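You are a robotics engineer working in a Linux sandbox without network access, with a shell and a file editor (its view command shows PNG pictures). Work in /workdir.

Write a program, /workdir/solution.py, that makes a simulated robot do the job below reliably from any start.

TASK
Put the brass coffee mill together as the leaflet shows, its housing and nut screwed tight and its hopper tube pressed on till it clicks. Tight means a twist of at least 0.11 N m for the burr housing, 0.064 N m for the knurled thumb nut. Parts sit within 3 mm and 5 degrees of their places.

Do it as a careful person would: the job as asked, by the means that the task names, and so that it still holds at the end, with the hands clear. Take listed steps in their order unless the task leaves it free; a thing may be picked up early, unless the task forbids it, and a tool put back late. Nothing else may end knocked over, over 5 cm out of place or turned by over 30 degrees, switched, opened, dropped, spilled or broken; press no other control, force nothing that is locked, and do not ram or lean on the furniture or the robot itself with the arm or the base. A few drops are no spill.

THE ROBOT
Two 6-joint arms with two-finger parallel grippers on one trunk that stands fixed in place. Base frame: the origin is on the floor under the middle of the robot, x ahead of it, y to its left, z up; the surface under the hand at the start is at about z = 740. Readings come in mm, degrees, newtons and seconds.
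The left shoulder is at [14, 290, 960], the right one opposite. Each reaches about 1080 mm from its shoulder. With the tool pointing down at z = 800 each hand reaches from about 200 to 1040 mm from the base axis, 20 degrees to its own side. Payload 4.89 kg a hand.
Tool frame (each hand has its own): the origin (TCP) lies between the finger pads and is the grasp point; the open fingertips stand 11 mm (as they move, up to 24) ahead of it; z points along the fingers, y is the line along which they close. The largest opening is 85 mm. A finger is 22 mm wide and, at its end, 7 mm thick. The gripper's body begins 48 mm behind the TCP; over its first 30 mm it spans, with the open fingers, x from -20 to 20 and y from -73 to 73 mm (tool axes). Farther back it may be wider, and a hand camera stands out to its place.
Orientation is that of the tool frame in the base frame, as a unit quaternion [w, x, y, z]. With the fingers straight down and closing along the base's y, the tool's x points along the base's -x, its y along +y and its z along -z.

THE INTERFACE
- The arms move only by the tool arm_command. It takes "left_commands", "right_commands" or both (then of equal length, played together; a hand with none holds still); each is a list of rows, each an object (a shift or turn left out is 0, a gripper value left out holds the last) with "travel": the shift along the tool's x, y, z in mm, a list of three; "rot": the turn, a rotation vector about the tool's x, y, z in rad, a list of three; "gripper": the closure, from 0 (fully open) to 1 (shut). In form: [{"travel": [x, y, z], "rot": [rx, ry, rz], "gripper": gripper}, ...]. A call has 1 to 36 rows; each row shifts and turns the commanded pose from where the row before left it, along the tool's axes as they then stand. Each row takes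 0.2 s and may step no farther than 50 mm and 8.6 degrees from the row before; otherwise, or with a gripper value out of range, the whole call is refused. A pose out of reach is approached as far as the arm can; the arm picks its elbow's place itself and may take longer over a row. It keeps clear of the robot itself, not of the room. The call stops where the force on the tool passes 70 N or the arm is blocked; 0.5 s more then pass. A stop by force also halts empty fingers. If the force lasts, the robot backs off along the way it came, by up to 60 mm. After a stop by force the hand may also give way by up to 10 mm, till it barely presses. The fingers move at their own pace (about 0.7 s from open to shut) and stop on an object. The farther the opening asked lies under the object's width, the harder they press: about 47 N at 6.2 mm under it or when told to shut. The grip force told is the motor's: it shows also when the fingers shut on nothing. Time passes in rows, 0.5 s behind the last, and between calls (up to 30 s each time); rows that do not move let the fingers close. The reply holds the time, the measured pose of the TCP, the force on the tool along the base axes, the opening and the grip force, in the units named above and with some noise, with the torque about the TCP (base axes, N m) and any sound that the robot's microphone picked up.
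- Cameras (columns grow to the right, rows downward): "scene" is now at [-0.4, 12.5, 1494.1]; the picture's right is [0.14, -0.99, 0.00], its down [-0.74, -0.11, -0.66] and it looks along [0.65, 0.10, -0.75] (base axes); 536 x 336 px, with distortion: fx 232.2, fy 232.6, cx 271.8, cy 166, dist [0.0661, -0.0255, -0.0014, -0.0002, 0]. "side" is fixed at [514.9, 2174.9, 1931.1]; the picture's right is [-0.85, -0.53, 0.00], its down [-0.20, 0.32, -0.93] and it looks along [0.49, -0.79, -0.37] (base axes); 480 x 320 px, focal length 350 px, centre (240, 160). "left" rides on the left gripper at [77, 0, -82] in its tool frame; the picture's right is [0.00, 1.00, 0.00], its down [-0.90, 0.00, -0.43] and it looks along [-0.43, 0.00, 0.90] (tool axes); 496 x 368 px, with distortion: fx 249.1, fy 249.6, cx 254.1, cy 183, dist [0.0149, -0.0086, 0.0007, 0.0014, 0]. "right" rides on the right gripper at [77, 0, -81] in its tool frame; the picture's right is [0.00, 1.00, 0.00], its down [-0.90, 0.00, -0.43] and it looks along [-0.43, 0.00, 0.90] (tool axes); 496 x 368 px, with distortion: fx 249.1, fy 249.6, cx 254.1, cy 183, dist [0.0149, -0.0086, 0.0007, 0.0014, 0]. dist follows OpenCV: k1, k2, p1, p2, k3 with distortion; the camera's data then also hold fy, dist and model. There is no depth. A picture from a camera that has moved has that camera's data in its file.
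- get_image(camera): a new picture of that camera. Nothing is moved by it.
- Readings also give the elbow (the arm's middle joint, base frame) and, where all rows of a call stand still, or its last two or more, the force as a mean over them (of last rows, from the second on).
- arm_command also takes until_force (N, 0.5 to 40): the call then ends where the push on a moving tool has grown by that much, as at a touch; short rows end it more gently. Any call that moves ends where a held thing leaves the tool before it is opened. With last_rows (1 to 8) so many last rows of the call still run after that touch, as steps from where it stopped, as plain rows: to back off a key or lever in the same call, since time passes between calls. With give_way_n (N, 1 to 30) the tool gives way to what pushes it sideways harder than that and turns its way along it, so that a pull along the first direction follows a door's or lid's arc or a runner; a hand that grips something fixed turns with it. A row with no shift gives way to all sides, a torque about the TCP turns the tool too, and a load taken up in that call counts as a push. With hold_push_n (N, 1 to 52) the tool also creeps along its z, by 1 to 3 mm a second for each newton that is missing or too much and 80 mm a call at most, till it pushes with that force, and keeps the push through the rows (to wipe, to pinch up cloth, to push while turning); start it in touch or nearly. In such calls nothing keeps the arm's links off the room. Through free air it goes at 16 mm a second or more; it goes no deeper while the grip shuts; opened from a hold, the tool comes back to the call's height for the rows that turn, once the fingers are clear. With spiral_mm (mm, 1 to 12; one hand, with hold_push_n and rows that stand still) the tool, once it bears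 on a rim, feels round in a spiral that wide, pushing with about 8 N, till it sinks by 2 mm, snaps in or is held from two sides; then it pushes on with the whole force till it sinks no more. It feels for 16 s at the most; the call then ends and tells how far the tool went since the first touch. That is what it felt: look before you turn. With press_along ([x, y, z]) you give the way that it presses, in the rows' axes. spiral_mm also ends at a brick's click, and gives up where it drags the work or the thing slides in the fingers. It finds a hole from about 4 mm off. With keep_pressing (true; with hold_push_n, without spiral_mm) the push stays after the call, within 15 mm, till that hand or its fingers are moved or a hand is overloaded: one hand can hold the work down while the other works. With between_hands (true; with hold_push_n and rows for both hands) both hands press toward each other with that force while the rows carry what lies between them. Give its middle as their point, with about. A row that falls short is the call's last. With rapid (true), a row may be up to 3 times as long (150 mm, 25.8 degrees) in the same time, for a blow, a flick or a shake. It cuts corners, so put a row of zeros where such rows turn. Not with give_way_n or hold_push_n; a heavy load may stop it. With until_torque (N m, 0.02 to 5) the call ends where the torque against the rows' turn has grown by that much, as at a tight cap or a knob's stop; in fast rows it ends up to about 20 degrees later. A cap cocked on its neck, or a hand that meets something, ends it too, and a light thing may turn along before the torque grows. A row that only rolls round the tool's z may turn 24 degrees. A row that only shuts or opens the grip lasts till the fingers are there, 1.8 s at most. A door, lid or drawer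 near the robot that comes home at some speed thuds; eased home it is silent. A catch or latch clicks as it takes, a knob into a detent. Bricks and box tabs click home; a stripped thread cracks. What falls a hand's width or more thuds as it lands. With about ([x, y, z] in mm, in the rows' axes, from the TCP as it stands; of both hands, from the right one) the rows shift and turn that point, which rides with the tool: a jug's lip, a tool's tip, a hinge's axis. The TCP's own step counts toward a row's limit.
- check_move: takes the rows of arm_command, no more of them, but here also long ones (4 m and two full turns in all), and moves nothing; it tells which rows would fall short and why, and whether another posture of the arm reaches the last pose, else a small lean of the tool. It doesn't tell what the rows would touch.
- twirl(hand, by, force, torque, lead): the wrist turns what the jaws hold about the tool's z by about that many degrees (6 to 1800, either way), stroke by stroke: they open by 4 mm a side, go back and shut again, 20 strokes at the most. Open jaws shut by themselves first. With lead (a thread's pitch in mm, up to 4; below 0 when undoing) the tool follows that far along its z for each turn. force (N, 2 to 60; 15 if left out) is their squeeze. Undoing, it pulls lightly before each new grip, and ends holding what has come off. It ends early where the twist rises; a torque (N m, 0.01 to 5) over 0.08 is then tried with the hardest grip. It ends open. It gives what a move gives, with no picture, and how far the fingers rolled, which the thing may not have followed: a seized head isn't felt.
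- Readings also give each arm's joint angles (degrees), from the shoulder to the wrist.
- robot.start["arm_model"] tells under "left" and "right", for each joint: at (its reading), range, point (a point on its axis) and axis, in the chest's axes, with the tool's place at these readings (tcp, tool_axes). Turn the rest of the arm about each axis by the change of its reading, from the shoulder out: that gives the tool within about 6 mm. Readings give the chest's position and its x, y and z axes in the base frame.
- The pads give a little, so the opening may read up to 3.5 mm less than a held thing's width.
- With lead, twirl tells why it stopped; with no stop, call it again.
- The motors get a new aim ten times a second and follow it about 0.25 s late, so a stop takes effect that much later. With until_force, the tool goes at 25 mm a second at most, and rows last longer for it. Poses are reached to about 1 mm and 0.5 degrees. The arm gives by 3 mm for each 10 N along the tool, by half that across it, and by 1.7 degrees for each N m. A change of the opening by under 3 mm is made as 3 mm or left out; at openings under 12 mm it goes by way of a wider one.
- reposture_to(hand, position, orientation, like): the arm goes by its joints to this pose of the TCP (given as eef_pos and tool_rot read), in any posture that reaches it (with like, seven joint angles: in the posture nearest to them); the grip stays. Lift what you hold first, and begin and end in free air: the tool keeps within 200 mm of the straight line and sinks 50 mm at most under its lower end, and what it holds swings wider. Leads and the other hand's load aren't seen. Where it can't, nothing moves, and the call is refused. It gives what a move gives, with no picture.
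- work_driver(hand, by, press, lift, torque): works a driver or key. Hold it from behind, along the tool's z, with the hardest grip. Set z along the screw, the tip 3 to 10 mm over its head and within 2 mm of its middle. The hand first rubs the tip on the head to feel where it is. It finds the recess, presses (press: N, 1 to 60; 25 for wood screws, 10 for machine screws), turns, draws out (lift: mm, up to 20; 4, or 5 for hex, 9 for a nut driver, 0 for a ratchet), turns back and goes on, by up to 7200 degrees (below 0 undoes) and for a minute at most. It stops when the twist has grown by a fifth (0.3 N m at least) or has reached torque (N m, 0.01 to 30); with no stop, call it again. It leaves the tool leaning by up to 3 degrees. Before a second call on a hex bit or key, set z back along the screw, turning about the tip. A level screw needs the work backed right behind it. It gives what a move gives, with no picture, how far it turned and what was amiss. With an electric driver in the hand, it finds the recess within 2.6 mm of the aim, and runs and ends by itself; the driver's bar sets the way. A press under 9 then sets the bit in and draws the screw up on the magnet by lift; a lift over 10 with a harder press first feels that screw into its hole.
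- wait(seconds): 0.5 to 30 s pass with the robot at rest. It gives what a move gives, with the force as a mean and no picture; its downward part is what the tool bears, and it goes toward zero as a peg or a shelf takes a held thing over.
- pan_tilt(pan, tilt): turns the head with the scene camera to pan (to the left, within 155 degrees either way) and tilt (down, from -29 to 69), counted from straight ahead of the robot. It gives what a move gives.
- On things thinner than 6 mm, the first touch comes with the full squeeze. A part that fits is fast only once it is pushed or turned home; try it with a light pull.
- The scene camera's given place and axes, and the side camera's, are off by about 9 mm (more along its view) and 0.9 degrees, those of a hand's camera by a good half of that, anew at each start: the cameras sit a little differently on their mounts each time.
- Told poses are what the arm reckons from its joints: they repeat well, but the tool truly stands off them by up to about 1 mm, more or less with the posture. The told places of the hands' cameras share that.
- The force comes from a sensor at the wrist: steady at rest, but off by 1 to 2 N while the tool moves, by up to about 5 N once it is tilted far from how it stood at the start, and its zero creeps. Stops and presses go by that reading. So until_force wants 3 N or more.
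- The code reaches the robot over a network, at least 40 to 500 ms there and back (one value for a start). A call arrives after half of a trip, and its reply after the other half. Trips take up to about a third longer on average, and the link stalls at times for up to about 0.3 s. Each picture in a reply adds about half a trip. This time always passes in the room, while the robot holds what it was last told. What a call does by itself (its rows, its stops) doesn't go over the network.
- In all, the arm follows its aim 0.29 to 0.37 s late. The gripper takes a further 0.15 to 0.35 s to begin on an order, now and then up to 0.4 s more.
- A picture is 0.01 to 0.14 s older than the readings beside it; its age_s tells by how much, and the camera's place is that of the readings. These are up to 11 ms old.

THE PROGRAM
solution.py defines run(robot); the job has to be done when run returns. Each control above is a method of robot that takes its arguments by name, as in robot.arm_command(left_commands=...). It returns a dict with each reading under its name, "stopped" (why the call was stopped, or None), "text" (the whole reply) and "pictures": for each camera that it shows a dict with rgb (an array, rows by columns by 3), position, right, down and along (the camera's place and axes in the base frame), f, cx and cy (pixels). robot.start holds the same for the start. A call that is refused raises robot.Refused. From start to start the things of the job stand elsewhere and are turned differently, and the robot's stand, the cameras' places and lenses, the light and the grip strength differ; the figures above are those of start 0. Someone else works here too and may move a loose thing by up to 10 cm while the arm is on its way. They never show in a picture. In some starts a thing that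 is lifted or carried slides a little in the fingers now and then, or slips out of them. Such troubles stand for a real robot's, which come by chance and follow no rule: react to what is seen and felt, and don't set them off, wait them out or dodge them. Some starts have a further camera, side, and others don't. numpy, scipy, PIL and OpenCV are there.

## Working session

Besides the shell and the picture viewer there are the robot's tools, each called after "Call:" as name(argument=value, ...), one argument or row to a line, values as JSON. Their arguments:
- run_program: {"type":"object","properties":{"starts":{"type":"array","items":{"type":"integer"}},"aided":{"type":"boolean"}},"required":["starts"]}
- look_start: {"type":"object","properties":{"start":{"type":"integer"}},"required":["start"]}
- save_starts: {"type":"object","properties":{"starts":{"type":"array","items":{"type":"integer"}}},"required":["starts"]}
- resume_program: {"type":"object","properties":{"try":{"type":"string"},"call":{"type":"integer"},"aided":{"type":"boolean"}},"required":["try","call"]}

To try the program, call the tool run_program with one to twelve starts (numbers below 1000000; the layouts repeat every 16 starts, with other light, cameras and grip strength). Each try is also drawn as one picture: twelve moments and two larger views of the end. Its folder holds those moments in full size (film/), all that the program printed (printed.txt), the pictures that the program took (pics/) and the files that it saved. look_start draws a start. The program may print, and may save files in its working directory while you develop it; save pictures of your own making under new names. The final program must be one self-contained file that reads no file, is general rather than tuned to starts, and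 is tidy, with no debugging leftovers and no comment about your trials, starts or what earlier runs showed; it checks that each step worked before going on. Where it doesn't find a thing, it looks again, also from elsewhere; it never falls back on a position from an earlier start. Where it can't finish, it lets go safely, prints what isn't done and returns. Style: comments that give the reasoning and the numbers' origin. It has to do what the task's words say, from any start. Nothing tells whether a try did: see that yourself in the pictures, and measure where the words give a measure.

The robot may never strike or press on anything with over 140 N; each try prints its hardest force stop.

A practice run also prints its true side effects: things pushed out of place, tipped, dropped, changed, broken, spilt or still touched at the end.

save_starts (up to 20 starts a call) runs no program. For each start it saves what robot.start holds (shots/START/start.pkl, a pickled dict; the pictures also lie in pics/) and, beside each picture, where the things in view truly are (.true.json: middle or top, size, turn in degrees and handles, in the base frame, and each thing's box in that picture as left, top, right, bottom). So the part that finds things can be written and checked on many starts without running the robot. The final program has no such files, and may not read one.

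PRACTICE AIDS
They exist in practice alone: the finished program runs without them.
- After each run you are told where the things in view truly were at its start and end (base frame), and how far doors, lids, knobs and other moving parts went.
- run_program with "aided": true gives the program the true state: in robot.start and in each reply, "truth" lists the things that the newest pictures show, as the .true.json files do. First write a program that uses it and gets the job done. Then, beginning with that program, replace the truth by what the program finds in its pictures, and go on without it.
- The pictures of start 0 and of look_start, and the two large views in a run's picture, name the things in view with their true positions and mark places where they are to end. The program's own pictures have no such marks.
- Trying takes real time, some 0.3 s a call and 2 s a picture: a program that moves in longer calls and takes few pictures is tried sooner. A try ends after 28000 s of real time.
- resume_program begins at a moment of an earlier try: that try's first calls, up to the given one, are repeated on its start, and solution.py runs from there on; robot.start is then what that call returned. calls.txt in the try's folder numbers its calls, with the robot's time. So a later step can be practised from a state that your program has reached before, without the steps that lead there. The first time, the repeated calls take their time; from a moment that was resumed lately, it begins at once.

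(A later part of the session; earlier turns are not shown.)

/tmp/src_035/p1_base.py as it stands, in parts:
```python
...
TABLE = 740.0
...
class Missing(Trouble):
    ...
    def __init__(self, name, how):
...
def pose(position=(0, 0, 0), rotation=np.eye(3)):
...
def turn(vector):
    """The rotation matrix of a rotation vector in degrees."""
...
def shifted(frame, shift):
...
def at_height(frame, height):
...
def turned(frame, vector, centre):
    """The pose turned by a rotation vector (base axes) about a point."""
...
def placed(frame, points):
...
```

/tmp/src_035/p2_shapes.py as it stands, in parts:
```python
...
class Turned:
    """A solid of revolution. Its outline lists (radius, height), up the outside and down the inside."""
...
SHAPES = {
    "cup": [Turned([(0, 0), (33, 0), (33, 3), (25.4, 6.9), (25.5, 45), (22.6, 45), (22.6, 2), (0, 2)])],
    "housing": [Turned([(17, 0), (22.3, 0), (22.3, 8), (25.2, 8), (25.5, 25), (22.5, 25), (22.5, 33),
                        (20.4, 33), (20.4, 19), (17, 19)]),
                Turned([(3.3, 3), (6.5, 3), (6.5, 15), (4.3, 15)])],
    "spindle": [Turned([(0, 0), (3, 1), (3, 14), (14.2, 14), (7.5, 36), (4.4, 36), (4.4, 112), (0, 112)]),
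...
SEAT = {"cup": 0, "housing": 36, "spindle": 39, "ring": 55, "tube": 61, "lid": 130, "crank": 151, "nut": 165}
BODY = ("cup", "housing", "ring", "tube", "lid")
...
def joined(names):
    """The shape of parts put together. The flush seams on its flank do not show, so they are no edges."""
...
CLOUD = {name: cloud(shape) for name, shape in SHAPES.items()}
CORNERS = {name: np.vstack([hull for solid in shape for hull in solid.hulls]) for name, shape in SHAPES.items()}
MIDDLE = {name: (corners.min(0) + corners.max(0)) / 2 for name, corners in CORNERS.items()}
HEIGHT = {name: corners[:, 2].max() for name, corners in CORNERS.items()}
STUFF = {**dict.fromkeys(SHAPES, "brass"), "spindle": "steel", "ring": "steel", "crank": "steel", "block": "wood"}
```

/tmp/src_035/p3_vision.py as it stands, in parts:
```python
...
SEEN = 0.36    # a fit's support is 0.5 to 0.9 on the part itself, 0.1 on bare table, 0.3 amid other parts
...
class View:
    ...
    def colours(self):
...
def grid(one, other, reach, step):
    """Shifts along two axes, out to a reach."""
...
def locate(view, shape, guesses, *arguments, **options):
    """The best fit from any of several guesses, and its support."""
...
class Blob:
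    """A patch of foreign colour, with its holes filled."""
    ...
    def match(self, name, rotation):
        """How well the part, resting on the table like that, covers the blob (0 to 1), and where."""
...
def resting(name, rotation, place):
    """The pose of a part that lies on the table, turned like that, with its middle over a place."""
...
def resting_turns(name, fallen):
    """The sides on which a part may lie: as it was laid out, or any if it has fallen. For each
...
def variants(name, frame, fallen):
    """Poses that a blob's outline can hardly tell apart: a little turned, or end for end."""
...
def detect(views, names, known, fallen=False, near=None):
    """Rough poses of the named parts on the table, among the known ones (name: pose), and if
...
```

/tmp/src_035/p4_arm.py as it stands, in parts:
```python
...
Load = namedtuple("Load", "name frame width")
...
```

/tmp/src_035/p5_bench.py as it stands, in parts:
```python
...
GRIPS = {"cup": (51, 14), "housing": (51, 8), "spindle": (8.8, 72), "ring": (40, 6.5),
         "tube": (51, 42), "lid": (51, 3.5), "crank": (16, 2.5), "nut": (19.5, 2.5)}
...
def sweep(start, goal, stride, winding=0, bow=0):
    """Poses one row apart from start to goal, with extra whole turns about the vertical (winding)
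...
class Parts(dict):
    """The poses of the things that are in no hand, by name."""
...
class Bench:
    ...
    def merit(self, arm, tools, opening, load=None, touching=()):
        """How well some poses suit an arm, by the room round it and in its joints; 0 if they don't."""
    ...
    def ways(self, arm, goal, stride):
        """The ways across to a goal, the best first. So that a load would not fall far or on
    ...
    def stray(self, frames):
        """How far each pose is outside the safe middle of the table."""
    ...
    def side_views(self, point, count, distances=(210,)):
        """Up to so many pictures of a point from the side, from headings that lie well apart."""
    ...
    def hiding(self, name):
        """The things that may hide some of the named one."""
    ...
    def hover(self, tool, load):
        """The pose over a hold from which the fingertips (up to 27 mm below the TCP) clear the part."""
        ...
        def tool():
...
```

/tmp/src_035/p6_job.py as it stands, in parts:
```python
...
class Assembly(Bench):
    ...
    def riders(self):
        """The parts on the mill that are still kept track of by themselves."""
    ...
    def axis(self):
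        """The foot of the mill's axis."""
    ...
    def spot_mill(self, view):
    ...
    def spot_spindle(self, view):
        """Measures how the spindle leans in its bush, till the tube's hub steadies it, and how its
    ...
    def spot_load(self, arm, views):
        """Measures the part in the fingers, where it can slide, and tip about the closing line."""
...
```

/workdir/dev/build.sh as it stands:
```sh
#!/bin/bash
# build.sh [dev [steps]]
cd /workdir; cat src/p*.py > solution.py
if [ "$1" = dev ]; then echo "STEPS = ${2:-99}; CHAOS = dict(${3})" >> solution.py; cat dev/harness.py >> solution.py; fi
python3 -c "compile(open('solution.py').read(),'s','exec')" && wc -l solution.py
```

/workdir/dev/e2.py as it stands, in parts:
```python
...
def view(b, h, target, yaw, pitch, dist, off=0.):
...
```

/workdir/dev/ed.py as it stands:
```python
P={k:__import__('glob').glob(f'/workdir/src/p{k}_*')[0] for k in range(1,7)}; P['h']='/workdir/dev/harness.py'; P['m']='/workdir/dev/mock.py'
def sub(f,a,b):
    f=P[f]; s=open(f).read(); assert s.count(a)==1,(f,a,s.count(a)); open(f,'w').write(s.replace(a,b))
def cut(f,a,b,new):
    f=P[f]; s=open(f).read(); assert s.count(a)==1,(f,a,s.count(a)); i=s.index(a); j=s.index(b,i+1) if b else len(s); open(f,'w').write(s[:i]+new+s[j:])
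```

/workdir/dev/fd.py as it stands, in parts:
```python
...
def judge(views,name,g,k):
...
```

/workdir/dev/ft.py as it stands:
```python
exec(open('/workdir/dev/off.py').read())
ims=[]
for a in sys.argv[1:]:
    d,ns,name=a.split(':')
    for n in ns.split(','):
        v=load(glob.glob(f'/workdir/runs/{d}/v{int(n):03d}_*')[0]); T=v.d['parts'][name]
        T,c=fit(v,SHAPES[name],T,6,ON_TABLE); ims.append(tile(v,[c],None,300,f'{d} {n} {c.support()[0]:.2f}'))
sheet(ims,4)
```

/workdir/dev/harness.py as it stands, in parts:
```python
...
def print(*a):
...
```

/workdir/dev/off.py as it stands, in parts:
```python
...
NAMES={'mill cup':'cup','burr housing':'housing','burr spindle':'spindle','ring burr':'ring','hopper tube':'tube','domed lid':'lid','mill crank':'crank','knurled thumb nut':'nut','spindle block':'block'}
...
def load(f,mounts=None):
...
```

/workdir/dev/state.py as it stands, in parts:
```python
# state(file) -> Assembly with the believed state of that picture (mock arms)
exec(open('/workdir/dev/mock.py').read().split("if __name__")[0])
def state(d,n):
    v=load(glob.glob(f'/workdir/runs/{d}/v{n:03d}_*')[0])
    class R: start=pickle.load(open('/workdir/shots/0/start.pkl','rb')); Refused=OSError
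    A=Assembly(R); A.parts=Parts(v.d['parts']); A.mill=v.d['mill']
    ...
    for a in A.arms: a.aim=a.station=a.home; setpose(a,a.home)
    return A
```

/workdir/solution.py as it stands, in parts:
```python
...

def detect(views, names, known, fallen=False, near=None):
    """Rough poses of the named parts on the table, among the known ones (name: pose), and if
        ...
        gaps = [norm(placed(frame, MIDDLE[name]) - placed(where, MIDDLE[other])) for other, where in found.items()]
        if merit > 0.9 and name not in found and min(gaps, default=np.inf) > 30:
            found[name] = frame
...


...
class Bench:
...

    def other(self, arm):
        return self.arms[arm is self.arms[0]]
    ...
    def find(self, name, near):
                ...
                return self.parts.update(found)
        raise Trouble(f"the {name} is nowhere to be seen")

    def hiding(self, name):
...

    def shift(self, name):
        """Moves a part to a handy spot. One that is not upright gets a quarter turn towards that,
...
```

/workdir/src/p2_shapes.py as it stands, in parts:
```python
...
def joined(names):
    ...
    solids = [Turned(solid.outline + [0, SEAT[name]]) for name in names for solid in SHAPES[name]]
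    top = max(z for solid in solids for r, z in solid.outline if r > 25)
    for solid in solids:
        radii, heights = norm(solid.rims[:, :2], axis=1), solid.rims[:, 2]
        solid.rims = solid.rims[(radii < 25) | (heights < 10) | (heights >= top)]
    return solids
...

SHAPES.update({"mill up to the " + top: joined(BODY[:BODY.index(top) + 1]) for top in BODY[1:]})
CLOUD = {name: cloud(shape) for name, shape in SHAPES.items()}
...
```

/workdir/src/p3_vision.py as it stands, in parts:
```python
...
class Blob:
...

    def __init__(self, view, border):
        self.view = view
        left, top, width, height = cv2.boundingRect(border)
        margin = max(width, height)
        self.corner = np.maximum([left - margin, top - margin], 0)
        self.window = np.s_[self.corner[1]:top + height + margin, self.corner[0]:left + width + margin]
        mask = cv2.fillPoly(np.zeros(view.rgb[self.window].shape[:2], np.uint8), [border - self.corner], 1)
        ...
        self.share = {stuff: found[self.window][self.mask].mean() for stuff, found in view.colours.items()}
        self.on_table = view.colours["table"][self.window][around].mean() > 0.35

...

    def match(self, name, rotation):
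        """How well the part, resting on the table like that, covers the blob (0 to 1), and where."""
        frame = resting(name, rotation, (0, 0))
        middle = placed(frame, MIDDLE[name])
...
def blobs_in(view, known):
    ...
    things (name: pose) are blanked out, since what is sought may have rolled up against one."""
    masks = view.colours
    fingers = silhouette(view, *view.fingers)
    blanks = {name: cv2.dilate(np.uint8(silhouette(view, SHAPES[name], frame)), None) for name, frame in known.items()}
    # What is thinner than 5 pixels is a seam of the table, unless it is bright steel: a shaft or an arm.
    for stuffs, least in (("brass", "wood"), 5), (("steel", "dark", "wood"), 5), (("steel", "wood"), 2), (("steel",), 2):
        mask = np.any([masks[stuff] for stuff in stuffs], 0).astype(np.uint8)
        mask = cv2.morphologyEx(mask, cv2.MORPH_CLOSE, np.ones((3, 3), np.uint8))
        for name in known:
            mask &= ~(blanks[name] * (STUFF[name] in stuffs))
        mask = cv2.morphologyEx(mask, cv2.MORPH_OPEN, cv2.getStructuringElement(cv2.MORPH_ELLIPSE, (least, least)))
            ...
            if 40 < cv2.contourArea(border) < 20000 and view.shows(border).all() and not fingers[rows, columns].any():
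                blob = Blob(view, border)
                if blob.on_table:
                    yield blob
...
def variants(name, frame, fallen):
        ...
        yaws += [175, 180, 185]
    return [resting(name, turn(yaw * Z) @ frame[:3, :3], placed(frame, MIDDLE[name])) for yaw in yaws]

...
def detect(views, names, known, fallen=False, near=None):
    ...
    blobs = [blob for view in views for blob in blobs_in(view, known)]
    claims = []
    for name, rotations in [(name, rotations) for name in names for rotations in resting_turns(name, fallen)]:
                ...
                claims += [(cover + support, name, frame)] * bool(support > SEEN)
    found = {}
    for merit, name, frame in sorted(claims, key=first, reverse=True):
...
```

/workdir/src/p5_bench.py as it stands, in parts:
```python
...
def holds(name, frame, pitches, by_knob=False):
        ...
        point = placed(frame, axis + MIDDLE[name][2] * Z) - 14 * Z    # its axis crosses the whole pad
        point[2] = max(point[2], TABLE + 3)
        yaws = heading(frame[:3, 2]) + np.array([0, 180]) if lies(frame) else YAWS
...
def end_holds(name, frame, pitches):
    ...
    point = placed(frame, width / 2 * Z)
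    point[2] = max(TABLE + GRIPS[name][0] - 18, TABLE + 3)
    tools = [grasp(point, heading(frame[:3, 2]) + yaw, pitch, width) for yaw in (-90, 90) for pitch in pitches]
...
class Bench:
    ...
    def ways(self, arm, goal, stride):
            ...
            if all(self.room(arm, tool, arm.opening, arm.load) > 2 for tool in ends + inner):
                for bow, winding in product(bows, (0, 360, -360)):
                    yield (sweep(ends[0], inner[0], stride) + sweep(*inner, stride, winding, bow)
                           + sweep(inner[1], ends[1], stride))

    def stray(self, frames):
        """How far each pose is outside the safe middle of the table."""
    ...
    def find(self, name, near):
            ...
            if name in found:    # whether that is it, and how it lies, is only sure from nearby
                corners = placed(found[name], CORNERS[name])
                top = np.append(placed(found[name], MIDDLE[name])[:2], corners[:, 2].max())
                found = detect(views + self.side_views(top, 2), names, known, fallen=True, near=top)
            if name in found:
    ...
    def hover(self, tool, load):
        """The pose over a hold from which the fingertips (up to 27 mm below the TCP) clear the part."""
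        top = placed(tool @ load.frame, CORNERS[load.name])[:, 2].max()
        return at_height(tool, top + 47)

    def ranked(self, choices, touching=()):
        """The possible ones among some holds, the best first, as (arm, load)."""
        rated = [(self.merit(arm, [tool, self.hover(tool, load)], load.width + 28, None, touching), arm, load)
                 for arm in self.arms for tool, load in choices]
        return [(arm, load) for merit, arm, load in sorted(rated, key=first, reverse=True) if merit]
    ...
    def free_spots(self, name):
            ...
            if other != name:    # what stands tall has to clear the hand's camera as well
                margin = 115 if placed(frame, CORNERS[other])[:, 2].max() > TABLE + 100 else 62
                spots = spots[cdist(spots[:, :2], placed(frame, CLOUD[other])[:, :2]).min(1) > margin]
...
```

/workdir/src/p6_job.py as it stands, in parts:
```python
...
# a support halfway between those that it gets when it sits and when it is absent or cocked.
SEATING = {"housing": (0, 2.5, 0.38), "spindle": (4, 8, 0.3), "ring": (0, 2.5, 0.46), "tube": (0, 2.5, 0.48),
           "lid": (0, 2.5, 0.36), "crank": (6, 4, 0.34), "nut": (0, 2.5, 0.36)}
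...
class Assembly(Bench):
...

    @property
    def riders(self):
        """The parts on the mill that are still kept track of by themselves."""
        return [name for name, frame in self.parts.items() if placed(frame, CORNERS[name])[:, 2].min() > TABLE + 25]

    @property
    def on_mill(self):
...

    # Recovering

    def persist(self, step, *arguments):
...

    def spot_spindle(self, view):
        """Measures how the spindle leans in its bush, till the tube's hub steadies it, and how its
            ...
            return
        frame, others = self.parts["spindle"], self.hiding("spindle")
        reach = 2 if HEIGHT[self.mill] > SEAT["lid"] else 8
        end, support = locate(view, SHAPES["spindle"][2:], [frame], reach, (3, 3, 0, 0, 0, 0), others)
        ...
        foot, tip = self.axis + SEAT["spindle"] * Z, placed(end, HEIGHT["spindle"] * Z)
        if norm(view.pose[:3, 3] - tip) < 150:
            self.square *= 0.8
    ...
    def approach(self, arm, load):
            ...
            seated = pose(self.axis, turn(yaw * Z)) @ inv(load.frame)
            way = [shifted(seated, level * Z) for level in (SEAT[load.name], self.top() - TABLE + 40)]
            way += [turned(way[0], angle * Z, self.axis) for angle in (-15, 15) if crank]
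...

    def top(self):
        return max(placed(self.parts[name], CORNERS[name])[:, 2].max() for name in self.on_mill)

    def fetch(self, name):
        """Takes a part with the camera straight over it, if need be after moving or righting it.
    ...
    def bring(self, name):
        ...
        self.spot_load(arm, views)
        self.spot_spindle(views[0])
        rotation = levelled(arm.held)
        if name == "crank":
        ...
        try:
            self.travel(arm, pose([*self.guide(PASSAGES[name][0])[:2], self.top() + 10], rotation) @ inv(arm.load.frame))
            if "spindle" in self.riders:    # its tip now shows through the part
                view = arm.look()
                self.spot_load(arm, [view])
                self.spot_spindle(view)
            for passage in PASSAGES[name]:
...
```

View /tmp/m.png

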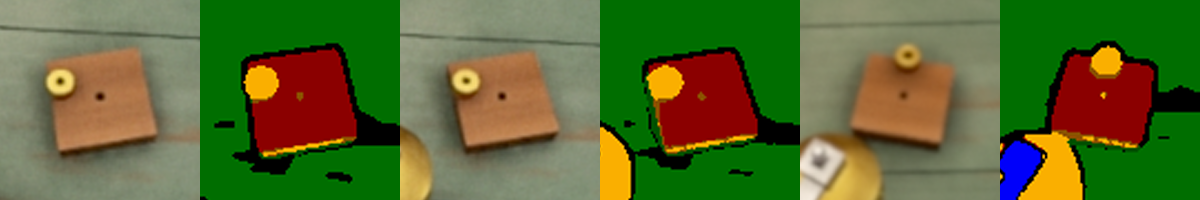

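```bash
cd /workdir && cat > /tmp/e.py <<'E'
exec(open('/workdir/dev/ed.py').read())
s=open(P[2]).read()+'''

def bottom(name, frame):
    return placed(frame, CORNERS[name])[:, 2].min()


def top(name, frame):
    return placed(frame, CORNERS[name])[:, 2].max()
'''
s=s.replace('''    top = max(z for''','''    brim = max(z for''').replace("(heights >= top)","(heights >= brim)").replace('''"mill up to the " + top: joined(BODY[:BODY.index(top) + 1]) for top in''','''"mill up to the " + last: joined(BODY[:BODY.index(last) + 1]) for last in''')
open(P[2],'w').write(s)
sub(3,"def __init__(self, view, border):","def __init__(self, view, border, ground):")
sub(3,"""        left, top, width, height = cv2.boundingRect(border)
        margin = max(width, height)
        self.corner = np.maximum([left - margin, top - margin], 0)
        self.window = np.s_[self.corner[1]:top + height + margin, self.corner[0]:left + width + margin]""","""        column, row, width, height = cv2.boundingRect(border)
        margin = max(width, height)
        self.corner = np.maximum([column - margin, row - margin], 0)
        self.window = np.s_[self.corner[1]:row + height + margin, self.corner[0]:column + width + margin]""")
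sub(3,'''self.on_table = view.colours["table"][self.window][around].mean() > 0.35''','''self.grounded = ground[self.window][around].mean() > 0.35''')
sub(3,"if blob.on_table:","if blob.grounded:")
sub(3,"blob = Blob(view, border)",'''blob = Blob(view, border, masks["table"] | block)''')
sub(3,'''    def match(self, name, rotation):
        """How well the part, resting on the table like that, covers the blob (0 to 1), and where."""
        frame = resting(name, rotation, (0, 0))''','''    def match(self, name, rotation, lift):
        """How well the part, turned like that and so far over the table, covers the blob (0 to 1), and where."""
        frame = shifted(resting(name, rotation, (0, 0)), lift * Z)''')
sub(3,'''    masks = view.colours
    fingers''','''    fingers''')
sub(3,'''for name, frame in known.items()}
''','''for name, frame in known.items()}
    block = blanks.pop("block", np.uint8(0)) > 0    # of this only the wood is blanked, as a part may lie on it
    masks = {**view.colours, "wood": view.colours["wood"] & ~block}
''')
sub(3,"        for name in known:\n            mask &=","        for name in blanks:\n            mask &=")
sub(3,"    return [resting(name, turn(yaw * Z) @ frame[:3, :3], placed(frame, MIDDLE[name])) for yaw in yaws]","    return [turned(frame, yaw * Z, placed(frame, MIDDLE[name])) for yaw in yaws]")
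cut(3,"    claims = []","    found = {}",'''    sides = [(name, rotations) for name in names for rotations in resting_turns(name, fallen)]
    claims = []
    for (name, rotations), lift in product(sides, [0, HEIGHT["block"]] if "block" in known else [0]):
        matches = [max((blob.match(name, rotation, lift) for rotation in rotations), key=first)
                   for blob in blobs if blob.share[STUFF[name]] > 0.2]
        places = []
        for cover, frame in sorted(matches, key=first, reverse=True):
            place = placed(frame, MIDDLE[name])
            wanted = near is None or norm((place - near)[:2]) < 60
            borne = not lift or abs(placed(inv(known["block"]), place)[:2]).max() < 38
            if wanted and borne and cover > 0.45 and all(norm(place - other) > 15 for other in places):
                places.append(place)
                frame, support = judge(views, name, variants(name, frame, fallen), known)
                claims += [(cover + support, name, frame)] * bool(support > SEEN)
''')
sub(5,"point[2] = max(point[2], TABLE + 3)","point[2] = max(point[2], bottom(name, frame) + 3)")
sub(5,"point[2] = max(TABLE + GRIPS[name][0] - 18, TABLE + 3)","point[2] = bottom(name, frame) + max(GRIPS[name][0] - 18, 3)")
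sub(5,'''                corners = placed(found[name], CORNERS[name])
                top = np.append(placed(found[name], MIDDLE[name])[:2], corners[:, 2].max())
                found = detect(views + self.side_views(top, 2), names, known, fallen=True, near=top)''','''                peak = np.append(placed(found[name], MIDDLE[name])[:2], top(name, found[name]))
                found = detect(views + self.side_views(peak, 2), names, known, fallen=True, near=peak)''')
sub(5,'''        top = placed(tool @ load.frame, CORNERS[load.name])[:, 2].max()
        return at_height(tool, top + 47)''','''        return at_height(tool, top(load.name, tool @ load.frame) + 47)''')
sub(5,"placed(frame, CORNERS[other])[:, 2].max() > TABLE + 100","top(other, frame) > TABLE + 100")
sub(5,'''        rated = [(self.merit(arm, [tool, self.hover(tool, load)], load.width + 28, None, touching), arm, load)
''','''        if any(bottom(load.name, tool @ load.frame) > TABLE + 15 for tool, load in choices):
            touching = [*touching, "block"]    # it may lie on that
        rated = [(self.merit(arm, [tool, self.hover(tool, load)], load.width + 28, None, touching), arm, load)
''')
sub(6,"placed(frame, CORNERS[name])[:, 2].min() > TABLE + 25","bottom(name, frame) > TABLE + 25")
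sub(6,'''    def top(self):
        return max(placed(self.parts[name], CORNERS[name])[:, 2].max() for name in self.on_mill)

''','')
sub(6,'''    # Recovering
''','''    @property
    def summit(self):
        return max(top(name, self.parts[name]) for name in self.on_mill)

    # Recovering
''')
sub(6,"self.top() - TABLE","self.summit - TABLE"); sub(6,"self.top() + 10","self.summit + 10")
sub(6,'"spindle": (4, 8, 0.3)','"spindle": (4, 15, 0.3)')
sub(6,"def spot_spindle(self, view):","def spot_spindle(self, view, reach=8):")
sub(6,'reach = 2 if HEIGHT[self.mill] > SEAT["lid"] else 8','reach = 2 if HEIGHT[self.mill] > SEAT["lid"] else reach')
sub(6,'''                self.spot_load(arm, [view])
                self.spot_spindle(view)''','''                self.spot_load(arm, [view])
                self.spot_spindle(view, 2.5)''')
# prefer ways over bare table
sub(5,'''                for bow, winding in product(bows, (0, 360, -360)):
                    yield (sweep(ends[0], inner[0], stride) + sweep(*inner, stride, winding, bow)
                           + sweep(inner[1], ends[1], stride))
''','''                ways = [sweep(ends[0], inner[0], stride) + sweep(*inner, stride, winding, bow)
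                        + sweep(inner[1], ends[1], stride) for bow, winding in product(bows, (0, 360, -360))]
                if arm.load:    # the shortest first; 2 mm too near a thing weigh as much as one row
                    things = np.vstack([placed(frame, CLOUD[name])[:, :2] for name, frame in self.parts.items()])
                    ways.sort(key=lambda way: sum(
                        1 + np.maximum(30 - cdist((way @ arm.load.frame)[:, :2, 3], things).min(1), 0) / 2))
                yield from ways
''')
E
python3 /tmp/e.py; grep -n "\btop\b *[=,]" src/*.py; python3 dev/fd.py 035_start119 034_start98 035_start113 035_start128 034_start103 | cut -c1-170 & python3 dev/carry.py > /tmp/o.txt; wait; grep -c " ok " /tmp/o.txt; grep -v " ok " /tmp/o.txt | tr ' ' '\n' | grep -v "cr181/1.4" | grep -oE "[0-9]+/" | sort -n | uniq -c | tr -s '\n ' ' ';  grep -v " ok " /tmp/o.txt | grep -oE "/[0-9.]+" | sort | uniq -c | tr -s '\n ' ' '; grep -o "cpu.*" /tmp/o.txt | tr '\n' ' '
echo; grep -h -A3 "^v.* bring" runs/03[345]*/log.txt | grep "fit spot_spindle" | grep -o "moved.*" | tr -d '[]' | awk '{printf "%.0f\n", sqrt($2*$2+$3*$3)}' | sort -n | uniq -c | tr -s '\n ' ' '
```

```text
34_103 v030 ring t0 z752 | 83+68t0h0 83+51t180h-0 76+56t0h-0 | 83+73t0h-0 83+54t180h-0 88+31t90h-9
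34_103 v036 ring ? | 94+68t180h-0 94+55t0h-0 91+42t90h121 | 94+71t180h0 94+59t0h-0 91+30t90h125
34_103 v043 ring t88 z759 | 84+46t90h77 71+31t0h0 71+30t180h0 | 89+39t90h-111 82+30t0h-0X 82+30t180h0X
34_103 v076 tube t0 z777 | 97+68t0h-0 97+61t0h-0 78+28t90h170X | 97+67t0h0 97+65t0h0 78+19t90h171
34_103 v096 crank t90 z749 |  NONE
34_103 v126 crank t90 z749 | 71+62t90h-150 | 71+52t90h-154 55+33t90h-149X 50+21t90h9X
34_103 v153 nut t180 z747 | 86+75t0h0 86+75t180h0 88+53t90h-53 | 86+69t0h-0 86+68t180h-0 88+44t90h-70
34_98 v013 housing t0 z756 | 94+71t0h0 94+69t180h-0 93+42t90h-45 | 94+59t0h0 94+55t180h-0 93+25t90h-52
34_98 v022 housing t30 z798 |  NONE
34_98 v050 housing t25 z798 |  NONE
34_98 v123 ring t0 z752 | 93+78t0h0 94+70t180h0 88+50t90h-5 | 93+47t0h0 94+38t180h0 80+44t90h1X
34_98 v138 tube t90 z766 | 95+62t90h151 72+28t0h0X 72+27t180h-0X | 96+68t90h151 72+27t0h-0X 72+27t0h-0X
34_98 v161 crank t0 z756 | 74+67t0h-20 | 74+56t0h-19 60+47t0h-15 51+31t90h65X
34_98 v167 crank t90 z749 | 69+75t90h58 56+53t0h-32 | 69+57t90h56 56+38t0h-29
34_98 v185 nut t180 z766 | 87+87t180h0 87+87t0h-0 87+83t0h0
35_113 v010 cup t0 z762 | 98+78t0h0 90+70t180h0 86+34t100h56 | 98+80t0h-0 90+49t180h-0 86+28t100h60
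35_113 v035 ring t0 z752 | 95+71t0h-0 94+58t180h-0 87+44t90h6 | 95+68t0h0 94+52t180h-0 87+32t90h6
35_113 v047 tube t90 z766 | 96+69t90h135 69+30t0h-0X 69+29t0h0X | 97+72t90h135 69+26t0h-0 69+26t0h0
35_113 v070 crank t0 z756 | 76+61t0h-54 | 76+54t0h-54 53+28t90h35
35_113 v080 crank t90 z749 | 75+65t90h-51 60+46t0h-139 53+43t90h133X | 75+64t90h-51 60+35t0h-140 46+45t90h-51
35_113 v099 nut t0 z746 | 89+81t0h0 89+80t180h0 93+61t90h175 | 90+74t0h0 90+73t180h0 93+47t90h-5
35_119 v014 housing t0 z756 | 93+66t180h0 94+64t0h0 92+43t90h9 | 94+58t0h-0 93+54t180h0 92+28t90h8
35_119 v041 tube t90 z766 | 94+60t90h57 61+23t0h-0 61+21t0h-0 | 96+60t90h57 60+22t0h0X 61+21t0h0
35_119 v047 tube t90 z766 | 95+57t90h49 67+25t0h0 67+24t180h0X | 95+63t90h47 67+19t0h-0 67+19t0h0
35_119 v076 nut t0 z765 | 91+85t0h-0 91+81t180h0 82+64t90h20
35_128 v039 tube t90 z765 | 91+62t90h100 58+22t0h-0X 58+21t0h0X | 91+69t90h100 58+22t0h-0 58+22t0h0
35_128 v062 crank t0 z756 | 74+69t0h-55 | 74+58t0h-55 55+30t90h-143 51+30t90h28X
35_128 v067 crank t0 z756 | 85+75t0h-91 | 85+60t0h-91 50+29t90h-14 53+23t90h14X
35_128 v079 nut t0 z746 | 63+76t0h-0 63+73t180h0 76+47t90h-100 | 85+72t0h0 85+69t180h0 84+48t90h34
16
 63 25/ 5 40/ 17 55/ 13 60/ 2 70/ 7 80/ 1 81/ 1 100/ 1 110/ 1 145/ 1 165/ 14 181/  65 /1.0 16 /1.1 8 /1.2 2 /1.3 8 /1.4 1 /1.5 5 /1.6 2 /1.7 1 /1.8 1 /1.9 2 /2.0 14 /2.2 1 /2.3 1 /3.0 cpu 16 cpu 14 cpu 16 cpu 13 cpu 16 cpu 16 cpu 13 cpu 20 cpu 15 cpu 17 cpu 17 cpu 14 cpu 17 cpu 15 cpu 23 cpu 14 
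 17 0 51 1 73 2 9 3 3 4 6 5 2 6 1 7 2 8 
```

```bash
cd /workdir && cat > /tmp/e.py <<'E'
exec(open('/workdir/dev/ed.py').read())
cut(5,"                if arm.load:    # the shortest first","    def stray(",'''                yield from sorted(ways, key=lambda way: self.hazard(way @ arm.load.frame)) if arm.load else ways

    def hazard(self, frames):
        """The length of a load's way in rows, and more where it comes within 30 mm of being over a thing."""
        gaps = [cdist(frames[:, :2, 3], placed(frame, CLOUD[name])[:, :2]).min(1) for name, frame in self.parts.items()]
        return len(frames) + sum(np.maximum(min(30, each[0], each[-1]) - each, 0).sum() for each in gaps) / 2

''')
E
python3 /tmp/e.py; cat > /tmp/a.py <<'E'
exec(open('/workdir/dev/off.py').read())
import re
for d in sorted(glob.glob('/workdir/runs/03[345]*')):
    L=open(d+'/log.txt').read().split('\n')
    for i,l in enumerate(L):
        if re.match(r'v\d+ bring',l):
            for m in L[i+1:i+4]:
                if 'fit spot_spindle' in m:
                    mv=np.array(re.search(r'moved \[(.*)\]',m)[1].split(),float)
                    if norm(mv)>2.6:
                        v=load(glob.glob(f'{d}/{l[:4]}_*')[0]); P=v.d['parts']; t={NAMES.get(t['name']):t for t in v.d['truth']}
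                        tip=placed(P['spindle'],136*Z)-P[v.d['mill']][:3,3]
                        tt=2*(np.array(t['spindle']['centre'])-P[v.d['mill']][:3,3])[:2] if 'spindle' in t else None
                        print(d[14:],l[:4],v.d['load'][0],'first',tip[:2].round(),'second',(tip+mv)[:2].round(),re.search(r's=\S+',m)[0],'true',None if tt is None else tt.round())
E
python3 /tmp/a.py
```

```text
033_start15 v057 tube first [-8.  2.] second [-3.  2.] s=0.36 true [-7.  1.]
033_start2 v043 ring first [-2. -1.] second [1. 0.] s=0.74 true [-0.  1.]
033_start2 v055 tube first [0. 0.] second [-1.  3.] s=0.43 true [-0.  0.]
033_start4 v046 tube first [-2. -8.] second [ 0. -4.] s=0.48 true [-1. -7.]
033_start6 v044 tube first [-0. -0.] second [-4. -2.] s=0.26 true [-0. -0.]
034_start100 v062 ring first [-2. -1.] second [0. 1.] s=0.82 true [1. 0.]
034_start100 v071 tube first [0. 0.] second [-5. -1.] s=0.42 true [-1.  0.]
034_start107 v049 ring first [-2.  0.] second [ 1. -1.] s=0.56 true [-1. -0.]
034_start109 v060 tube first [ 2. -2.] second [6. 1.] s=0.32 true [-6.  7.]
034_start109 v065 tube first [ 2. -2.] second [-1. -6.] s=0.40 true [-6.  8.]
034_start109 v106 tube first [ 1. -4.] second [-7. -5.] s=0.24 true [6. 6.]
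034_start109 v111 tube first [ 1. -4.] second [ 3. -8.] s=0.37 true [7. 6.]
034_start96 v042 ring first [-1. -0.] second [1. 1.] s=0.50 true [-2.  1.]
035_start113 v057 tube first [-4.  8.] second [2. 3.] s=0.29 true [-4.  7.]
035_start118 v053 tube first [ 2. -7.] second [ 5. -2.] s=0.26 true [ 1. -4.]
035_start126 v043 tube first [-0. -0.] second [6. 2.] s=0.37 true [-1. -1.]
035_start126 v069 nut first [0. 1.] second [2. 3.] s=0.50 true [-1.  1.]
035_start128 v049 tube first [-0.  0.] second [-3. -1.] s=0.35 true [-0. -1.]
035_start130 v043 tube first [ 0. -1.] second [ 4. -2.] s=0.41 true [-0. -1.]
035_start132 v043 tube first [-0. -0.] second [-7. -4.] s=0.43 true [ 1. -0.]
035_start132 v048 tube first [ 0. -0.] second [-3.  1.] s=0.36 true [-0. -1.]
```

```bash
cd /workdir && cat > /tmp/a.py <<'E'
exec(open('/workdir/dev/off.py').read())
import re
class J(Assembly):
    def __init__(s,v):
        s.parts=Parts(v.d['parts']); s.mill=v.d['mill']; s.square=0j; l=Load(*v.d['load'])
        s.arms=[type('A',(),dict(load=l,held=v.tool@l.frame))]
E={}
for f in sorted(glob.glob('/workdir/runs/03[345]*/v*_views_of_load.pkl'))[int(sys.argv[1])::2]:
    v=load(f); n=v.d['load'][0]
    if n not in('ring','tube'): continue
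    t={NAMES.get(t['name']):np.array(t['centre']) for t in v.d['truth']}
    if 'spindle' not in t or 'housing' not in t: continue
    tt=2*(t['spindle']-t['housing'])[:2]; j=J(v); j.spot_mill(v); o=j.hiding('spindle'); fr=j.parts['spindle']; up=pose(j.axis+39*Z); S=SHAPES['spindle']; R={}
    R['a']=locate(v,S[2:],[fr],8,(3,3,0,0,0,0),o)
    R['b']=locate(v,S[2:],[up],11,(3,3,0,0,0,0),o)
    R['c']=locate(v,[S[0],S[2]],[turned(up,l,up[:3,3]) for l in grid(X,Y,4,1)],1,(.5,.5,0,1,1,0),o+[(S[1:2],fr)][:0])
    sh=[Turned([(0,80),(4.4,80),(4.4,112),(0,112)]),S[2]]; sh[0].rims=sh[0].rims[sh[0].rims[:,2]>100]
    R['d']=locate(v,sh,[up],11,(3,3,0,1,1,0),o)
    R['e']=locate(v,S[2:],[R['c'][0]],3,(3,3,0,0,0,0),o)
    e={k:(norm((placed(T,136*Z)-j.axis)[:2]-tt),s) for k,(T,s) in R.items()}
    for k in e: E.setdefault(k,[]).append(e[k])
    if max(x for x,s in e.values())>3.5: print(f[14:32],n,tt,*[f'{k}{x:.0f}/{s:.2f}' for k,(x,s) in e.items()])
for k in E: print(k,len(E[k]),np.percentile(np.array(E[k])[:,0],[50,90]),np.percentile(np.array(E[k])[:,1],[0,10,50]))
E
python3 /tmp/a.py 0 > /tmp/o0 & python3 /tmp/a.py 1; wait; cat /tmp/o0
```

```text
033_start11/v030_v ring [0. 2.] a9/0.00 b12/0.00 c2/0.54 d1/0.47 e5/0.00
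033_start12/v035_v ring [-2.  0.] a6/0.00 b9/0.00 c3/0.55 d2/0.65 e3/0.00
033_start4/v036_vi ring [-2. -6.] a8/0.00 b10/0.00 c1/0.45 d3/0.51 e4/0.00
033_start8/v027_vi ring [0. 0.] a9/0.00 b11/0.00 c3/0.56 d1/0.46 e6/0.00
033_start9/v055_vi ring [0. 0.] a7/0.00 b11/0.00 c1/0.52 d0/0.59 e2/0.00
034_start102/v046_ ring [-2.  0.] a6/0.00 b9/0.00 c3/0.50 d1/0.34 e3/0.00
034_start104/v056_ ring [0. 0.] a8/0.00 b11/0.00 c4/0.60 d2/0.60 e7/0.00
034_start107/v048_ ring [0. 0.] a10/0.00 b11/0.00 c5/0.49 d6/0.35 e7/0.00
034_start109/v059_ tube [-6.  6.] a10/0.36 b1/0.52 c1/0.51 d1/0.50 e1/0.55
034_start109/v069_ tube [-4.  8.] a10/0.35 b1/0.50 c1/0.56 d1/0.53 e1/0.57
034_start109/v110_ tube [6. 6.] a8/0.13 b2/0.49 c2/0.51 d2/0.33 e2/0.55
034_start96/v041_v ring [0. 2.] a10/0.00 b11/0.00 c4/0.59 d5/0.55 e7/0.00
034_start99/v046_v ring [0. 0.] a7/0.00 b11/0.00 c2/0.53 d0/0.33 e4/0.00
035_start118/v043_ ring [ 0. -6.] a9/0.00 b11/0.00 c3/0.50 d6/0.57 e1/0.00
035_start126/v030_ ring [0. 0.] a9/0.00 b11/0.00 c3/0.45 d9/0.23 e4/0.00
035_start128/v030_ ring [0. 0.] a8/0.00 b11/0.00 c0/0.60 d1/0.61 e3/0.00
035_start132/v030_ ring [0. 0.] a7/0.11 b11/0.08 c2/0.61 d2/0.71 e2/0.00
a 38 [2.05 9.15] [0.   0.   0.45]
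b 38 [ 1.79 10.92] [0.   0.   0.53]
c 38 [1.11 3.37] [0.45 0.49 0.56]
d 38 [1.07 3.63] [0.23 0.34 0.53]
e 38 [1.57 5.03] [0.   0.   0.55]
033_start10/v030_v ring [0. 0.] a9/0.00 b11/0.00 c2/0.55 d2/0.43 e5/0.00
033_start15/v041_v ring [-6.  0.] a10/0.00 b5/0.00 c3/0.58 d1/0.64 e5/0.00
033_start3/v035_vi ring [0. 0.] a8/0.00 b11/0.00 c4/0.47 d2/0.35 e5/0.00
033_start30/v033_v ring [0. 0.] a9/0.02 b11/0.07 c1/0.57 d5/0.56 e2/0.00
033_start5/v027_vi ring [-6.  2.] a7/0.13 b7/0.16 c1/0.58 d4/0.64 e3/0.00
034_start103/v067_ ring [0. 0.] a8/0.00 b11/0.00 c2/0.53 d2/0.44 e5/0.00
034_start105/v066_ ring [-2. -6.] a9/0.00 b9/0.00 c1/0.56 d2/0.72 e2/0.00
034_start109/v064_ tube [-6.  8.] a11/0.36 b1/0.57 c1/0.51 d1/0.53 e1/0.59
034_start109/v105_ tube [8. 6.] a5/0.08 b1/0.50 c1/0.50 d1/0.32 e0/0.50
034_start98/v129_v ring [0. 0.] a6/0.00 b11/0.00 c2/0.54 d1/0.50 e5/0.00
035_start113/v041_ ring [-4.  6.] a8/0.00 b11/0.00 c1/0.43 d6/0.44 e3/0.00
035_start115/v030_ ring [0. 0.] a8/0.00 b11/0.00 c3/0.49 d5/0.44 e5/0.00
035_start119/v036_ ring [0. 0.] a3/0.35 b3/0.00 c4/0.60 d2/0.53 e6/0.00
035_start121/v030_ ring [0. 0.] a10/0.00 b11/0.00 c2/0.59 d2/0.68 e4/0.00
035_start125/v035_ ring [-2.  0.] a8/0.00 b9/0.00 c6/0.65 d3/0.73 e4/0.00
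035_start127/v030_ ring [2. 0.] a9/0.00 b13/0.00 c4/0.52 d4/0.35 e7/0.00
035_start130/v030_ ring [2. 0.] a5/0.00 b5/0.77 c6/0.53 d5/0.51 e8/0.00
a 35 [2.66 9.1 ] [0.   0.   0.48]
b 35 [ 2.3  10.99] [0.   0.   0.51]
c 35 [1.82 3.94] [0.43 0.5  0.57]
d 35 [1.68 4.2 ] [0.32 0.43 0.53]
e 35 [2.37 5.26] [0.  0.  0.5]
```

```bash
cd /workdir && cat > /tmp/e.py <<'E'
exec(open('/workdir/dev/ed.py').read())
sub(6,"def spot_spindle(self, view, reach=8):","def spot_spindle(self, view):")
cut(6,'''        frame, others = self.parts["spindle"], self.hiding("spindle")''',"        if norm(view.pose[:3, 3] - tip)",'''        foot, others = self.axis + SEAT["spindle"] * Z, self.hiding("spindle")
        reach = 3 if "tube" in self.riders or HEIGHT[self.mill] > SEAT["lid"] else 11
        end, support = locate(view, SHAPES["spindle"][2:], [pose(foot)], reach, (3, 3, 0, 0, 0, 0), others)
        if support < SEEN:
            return
        tip = placed(end, HEIGHT["spindle"] * Z)
''')
sub(6,'''        self.spot_spindle(views[0])
''','''        if name != "ring":    # with that, the camera is too low to see the tip
            self.spot_spindle(views[0])
''')
sub(6,'''            if "spindle" in self.riders:    # its tip now shows through the part
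''','''            if "spindle" in self.riders:
''')
sub(6,'''                self.spot_spindle(view, 2.5)''','''                if name != "tube":    # the tip now shows through any other part
                    self.spot_spindle(view)''')
E
python3 /tmp/e.py; cat > /tmp/a.py <<'E'
exec(open('/workdir/dev/off.py').read())
class J(Assembly):
    def __init__(s,v):
        s.parts=Parts(v.d['parts']); s.mill=v.d['mill']; s.square=0j; l=v.d['load'] and Load(*v.d['load'])
        s.arms=[type('A',(),dict(load=l,held=l and v.tool@l.frame))]
E={}
for f in sorted(glob.glob('/workdir/runs/03[45]*/v*_bring.pkl')+glob.glob('/workdir/runs/03[45]*/v*_let_go.pkl')):
    v=load(f); j=J(v); n=v.d['load'][0] if v.d['load'] else 'let '+j.riders[-1]
    t={NAMES.get(t['name']):np.array(t['centre']) for t in v.d['truth']}
    b=[t[k] for k in('housing','cup','tube','lid') if k in t and norm(t[k][:2]-j.axis[:2])<3]
    if 'spindle' not in t or not b or t['spindle'][2]<840: continue
    tt=2*(t['spindle']-b[0])[:2]; o=j.parts['spindle']; j.spot_spindle(v)
    E.setdefault(n,[]).append('-' if o is j.parts['spindle'] else f"{norm((placed(j.parts['spindle'],136*Z)-j.axis)[:2]-tt):.0f}")
for k in E: print(k,*E[k])
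E
python3 /tmp/a.py & python3 dev/carry.py > /tmp/o.txt; wait; grep -c " ok " /tmp/o.txt;  grep -v " ok " /tmp/o.txt | grep -oE "/[0-9.]+" | sort | uniq -c | tr -s '\n ' ' '; dev/sec.sh 035_start128 "crank is not in the" "crank is not where" crank "detect|fit spot|^v.*reach|STOP" 110
```

```text
let spindle 2 2 2 0 1 1 2 2 2 - 1 1 1 2 1 1 0 1 2 1 3 1 2 2 1 0
ring 2 1 0 1 2 2 2 0 1 0 2 2 3 2 1 1 2 1 2 0
let ring 3 2 1 1 1 1 6 1 1 1 2 1 2 1 1 - 3 1 1 0 1 0
tube 3 1 - 13 3 - - - 11 2 1 0 2 1 14 1 - 2 2 - 2 3 5 - 2
let tube 1 0 0 0 13 8 - 0 0 1 0 0 1 1 2 0 2 3 0 2 2 1 0
lid - 1 1 0 0 2 0 2 - 2 - 1 2 3 - - 3 2 1 2
let lid 1 1 0 1 1 0 0 1 2 0 0 1 2 0 2 1 0 1 2 2 1
let crank 1 1 1 2 1 2 1 1 1 1 1 1 1 2 1 2 2 1 1 2 1 2 1
crank - - - - - - - - - - - - - - - - - - - - -
nut 1 2 2 - 0 - 3 - 0 - 1 - 2 2 3 2
let nut 0 2 1 1 - 1 1 4 1 0 3 1 1 1 0 1 1 1 2 2 2 1 2 1
16
 71 /1.0 13 /1.1 8 /1.2 3 /1.3 20 /1.4 2 /1.5 4 /1.6 2 /1.7 1 /1.8 1 /1.9 1 /2.0 1 /2.2  detect crank [665.2 -210.7 740.0] tilt [0 0]
 detect crank [663.2 -208.4 740.0] tilt [0 0]
v066 reach_for crank [597, -234] z740 y-91 t0
 fit spot crank s=0.0 [658.7 -212.9 740.0] tilt [0 0]
```

```bash
cd /workdir && python3 - <<'E'
exec(open('/workdir/dev/ed.py').read())
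sub(6,"# the tip now shows through any other part","# its hub would be taken for the tip")
E
grep -hE "^c.*STOP.*(left the|leaves)" runs/03[0-35]*/log.txt | awk '{print $4}' | sort | uniq -c; grep -h "not in the fingers" runs/03[0-35]*/log.txt | awk '{print $6}' | sort | uniq -c | tr -s '\n ' ' '; ls -d runs/03[0-35]* | wc -l; for d in runs/03[0-35]*; do echo -n "$(grep -cE '^c.*STOP.*(left the|leaves)' $d/log.txt) "; done; cat dev/falls.py | head -20
```

```text
      1 bear<fit_tube
      1 centre<feed
     26 ease<fit_tube
      3 ease<release
      3 fit_tube<run
      1 jaws<screw
      1 jaws<straighten
      6 take<fetch
      1 take<shift
     19 travel<bring
      1 travel<overview
     10 travel<put_down
      2 travel<set_on
 10 crank 4 cup 5 housing 5 lid 7 nut 4 ring 1 spindle 6 tube 45
1 3 0 2 2 1 1 1 1 2 2 1 0 1 0 1 0 1 0 0 1 2 4 1 3 4 4 4 3 2 3 1 3 5 1 1 4 1 1 1 1 1 3 0 1 import glob,re,sys
for g in sys.argv[1:]:
  for f in sorted(glob.glob(f'/workdir/runs/{g}/log.txt')):
    L=open(f).read().split('\n')
    for i,l in enumerate(L):
        m=re.match(r'## t=(\d+) Trying again: the (\w+) is not (in|where)',l)
        if m:
            n=m[2]; z=[re.search(r'p=\[(.*?)\]',x)[1].split()[2] for x in L[max(0,i-8):i] if 'left the' in x or 'leaves' in x]
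            tr=None; ds=[]
            for x in L[i+1:]:
                if 'reach_for' in x: break
                t=re.search(n+r' \[[^;]*? t\d+',x)
                if x.startswith('v') and t: tr=t[0]
                if x.startswith('   detect '+n): ds.append(re.sub(r'\.\d*','',x.split(n)[1]))
            print(re.sub(' +',' ',f"{f.split('/')[-2]} {m[1]} {m[3]} z={z} {tr or n} {ds[-1:]}"))
```

```bash
cd /workdir && cat > /tmp/e.py <<'E'
exec(open('/workdir/dev/ed.py').read())
sub(3,"def detect(views, names, known, fallen=False, near=None):","def detect(views, names, known, fallen=False, near=None, least=SEEN):")
sub(3,"* bool(support > SEEN)","* bool(support > least)")
sub(3,"if merit > 0.9 and","if merit > least + 0.54 and")
sub(5,'''        raise Trouble(f"the {name} is nowhere to be seen")
''','''        found = detect(views, [name], known, fallen=True, least=0.15)
        if name not in found or name in self.riders:
            raise Trouble(f"the {name} is nowhere to be seen")
        self.dislodge(name, found[name])
''')
sub(5,'''    def shift(self, name):''','''    def dislodge(self, name, frame):
        """A part that fits no resting pose leans on something. It is taken by feel and laid on free table."""
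        self.parts.pop(name, None)
        self.doubtful.add(name)
        rated = [(self.room(arm, tool, load.width + 34), arm, tool, load)
                 for arm in self.arms for tool, load in holds(name, frame, (0, 20), by_knob=name == "crank")
                 if not arm.load and self.merit(arm, [shifted(tool, 70 * Z), shifted(tool, 30 * Z)], load.width + 34)]
        if not rated:
            raise Trouble(f"no hand can take the {name} where it leans")
        _, arm, tool, load = max(rated, key=first)
        self.travel(arm, shifted(tool, 70 * Z), load.width + 34)
        if not arm.move(tool, speed=20, until_force=5):
            arm.rise(fingertip(load.width) - fingertip(arm.opening) + 1)
        arm.jaws(0)
        if arm.opening < 2:
            raise Missing(name, "is not in the fingers")
        arm.load = Load(name, inv(arm.pose) @ frame, arm.opening)
        arm.rise(45, speed=40)
        self.unload(arm)

    def shift(self, name):''')
r=open(P[6]).read(); i=r.index("    @property\n    def riders"); j=r.index("    @property\n    def on_mill"); piece=r[i:j]
open(P[6],'w').write(r[:i]+r[j:])
sub(5,"    def other(self, arm):",piece+"    def other(self, arm):")
E
python3 /tmp/e.py; cat > dev/scen.py <<'E'

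# ======== dev scenarios: drop parts at awkward places and recover them
def _drop(job, name, rng, mode):
    arm = next((a for a in job.arms if a.load), None) or job.fetch(name)
    for k in range(300):
        if mode == 'block': c = job.parts['block'][:3, 3] + rng.uniform(28, 48) * direction(rng.uniform(0, 360)); h = 38
        elif mode == 'hole': c = job.parts['block'][:3, 3] + 12 * direction(rng.uniform(0, 360)); h = 32
        elif mode == 'part':
            o = rng.choice([n for n in job.parts if n not in ('block', 'spindle')]); F = job.parts[o]
            c = placed(F, MIDDLE[o]) + rng.uniform(10, 35) * direction(rng.uniform(0, 360)); h = top(o, F) - TABLE + 18
        else: S = job.free_spots(name); c = S[norm(S - HANDY - 30 * X, axis=1).argmin()]; h = 150
        T = shifted(resting(name, turn(rng.uniform(-60, 60) * (1 + k / 50) * Z) @ levelled(arm.held), c), h * Z) @ inv(arm.load.frame)
        if job.merit(arm, [T], arm.load.width + 22, arm.load): break
    job.travel(arm, T); w = arm.load.width; arm.load = None; arm.jaws(w + 22); arm.move(rest=8); _log('## chaos', name, mode)
def _regain(job, name, state):
    if not state: state.append(1); raise Missing(name, 'is not in the fingers')
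    state.append(1)
    if sum(state) > 5 or name not in job.parts and not any(a.load for a in job.arms): raise KeyError
    job.unload(next((a for a in job.arms if a.load), None) or job.fetch(name))
def _run(robot):
    global print
    job = Assembly(robot); job.persist(job.explore); rng = np.random.default_rng(int(_S['t'] * 1000)); out = []; p = print
    print = lambda *a: _log('##', f"t={_S['t']:.0f}", *a)
    for name, mode in [('spindle', 'hole'), ('crank', 'block'), (rng.choice(['ring', 'lid', 'housing']), 'block'), (rng.choice(['ring', 'lid', 'housing']), 'part'),
                       ('crank', 'high'), (rng.choice(['nut', 'lid', 'ring']), 'high'), ('tube', 'high')]:
        name = str(name)
        if name not in job.parts: continue
        try: job.persist(_drop, job, name, rng, mode)
        except Trouble as e: out.append(f'{name}:setup'); job.leave(); continue
        t = _S['t']
        try: job.persist(_regain, job, name, []); r = 'ok'
        except (Trouble, KeyError): r = 'FAIL'; job.leave()
        out.append(f"{name}/{mode} {r} {_S['t'] - t:.0f}"); _log('## result', out[-1])
    print = p; print('; '.join(out))
E
python3 dev/mock.py 0 3 | cut -c1-100; dev/build.sh dev; cat dev/scen.py >> solution.py; cp -r src /tmp/src_036
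```

```text
[50, -39, 6] 3  ok [676.95 -89.97] ['cup', 'tube'] 453s cpu 12
1897 solution.py
```

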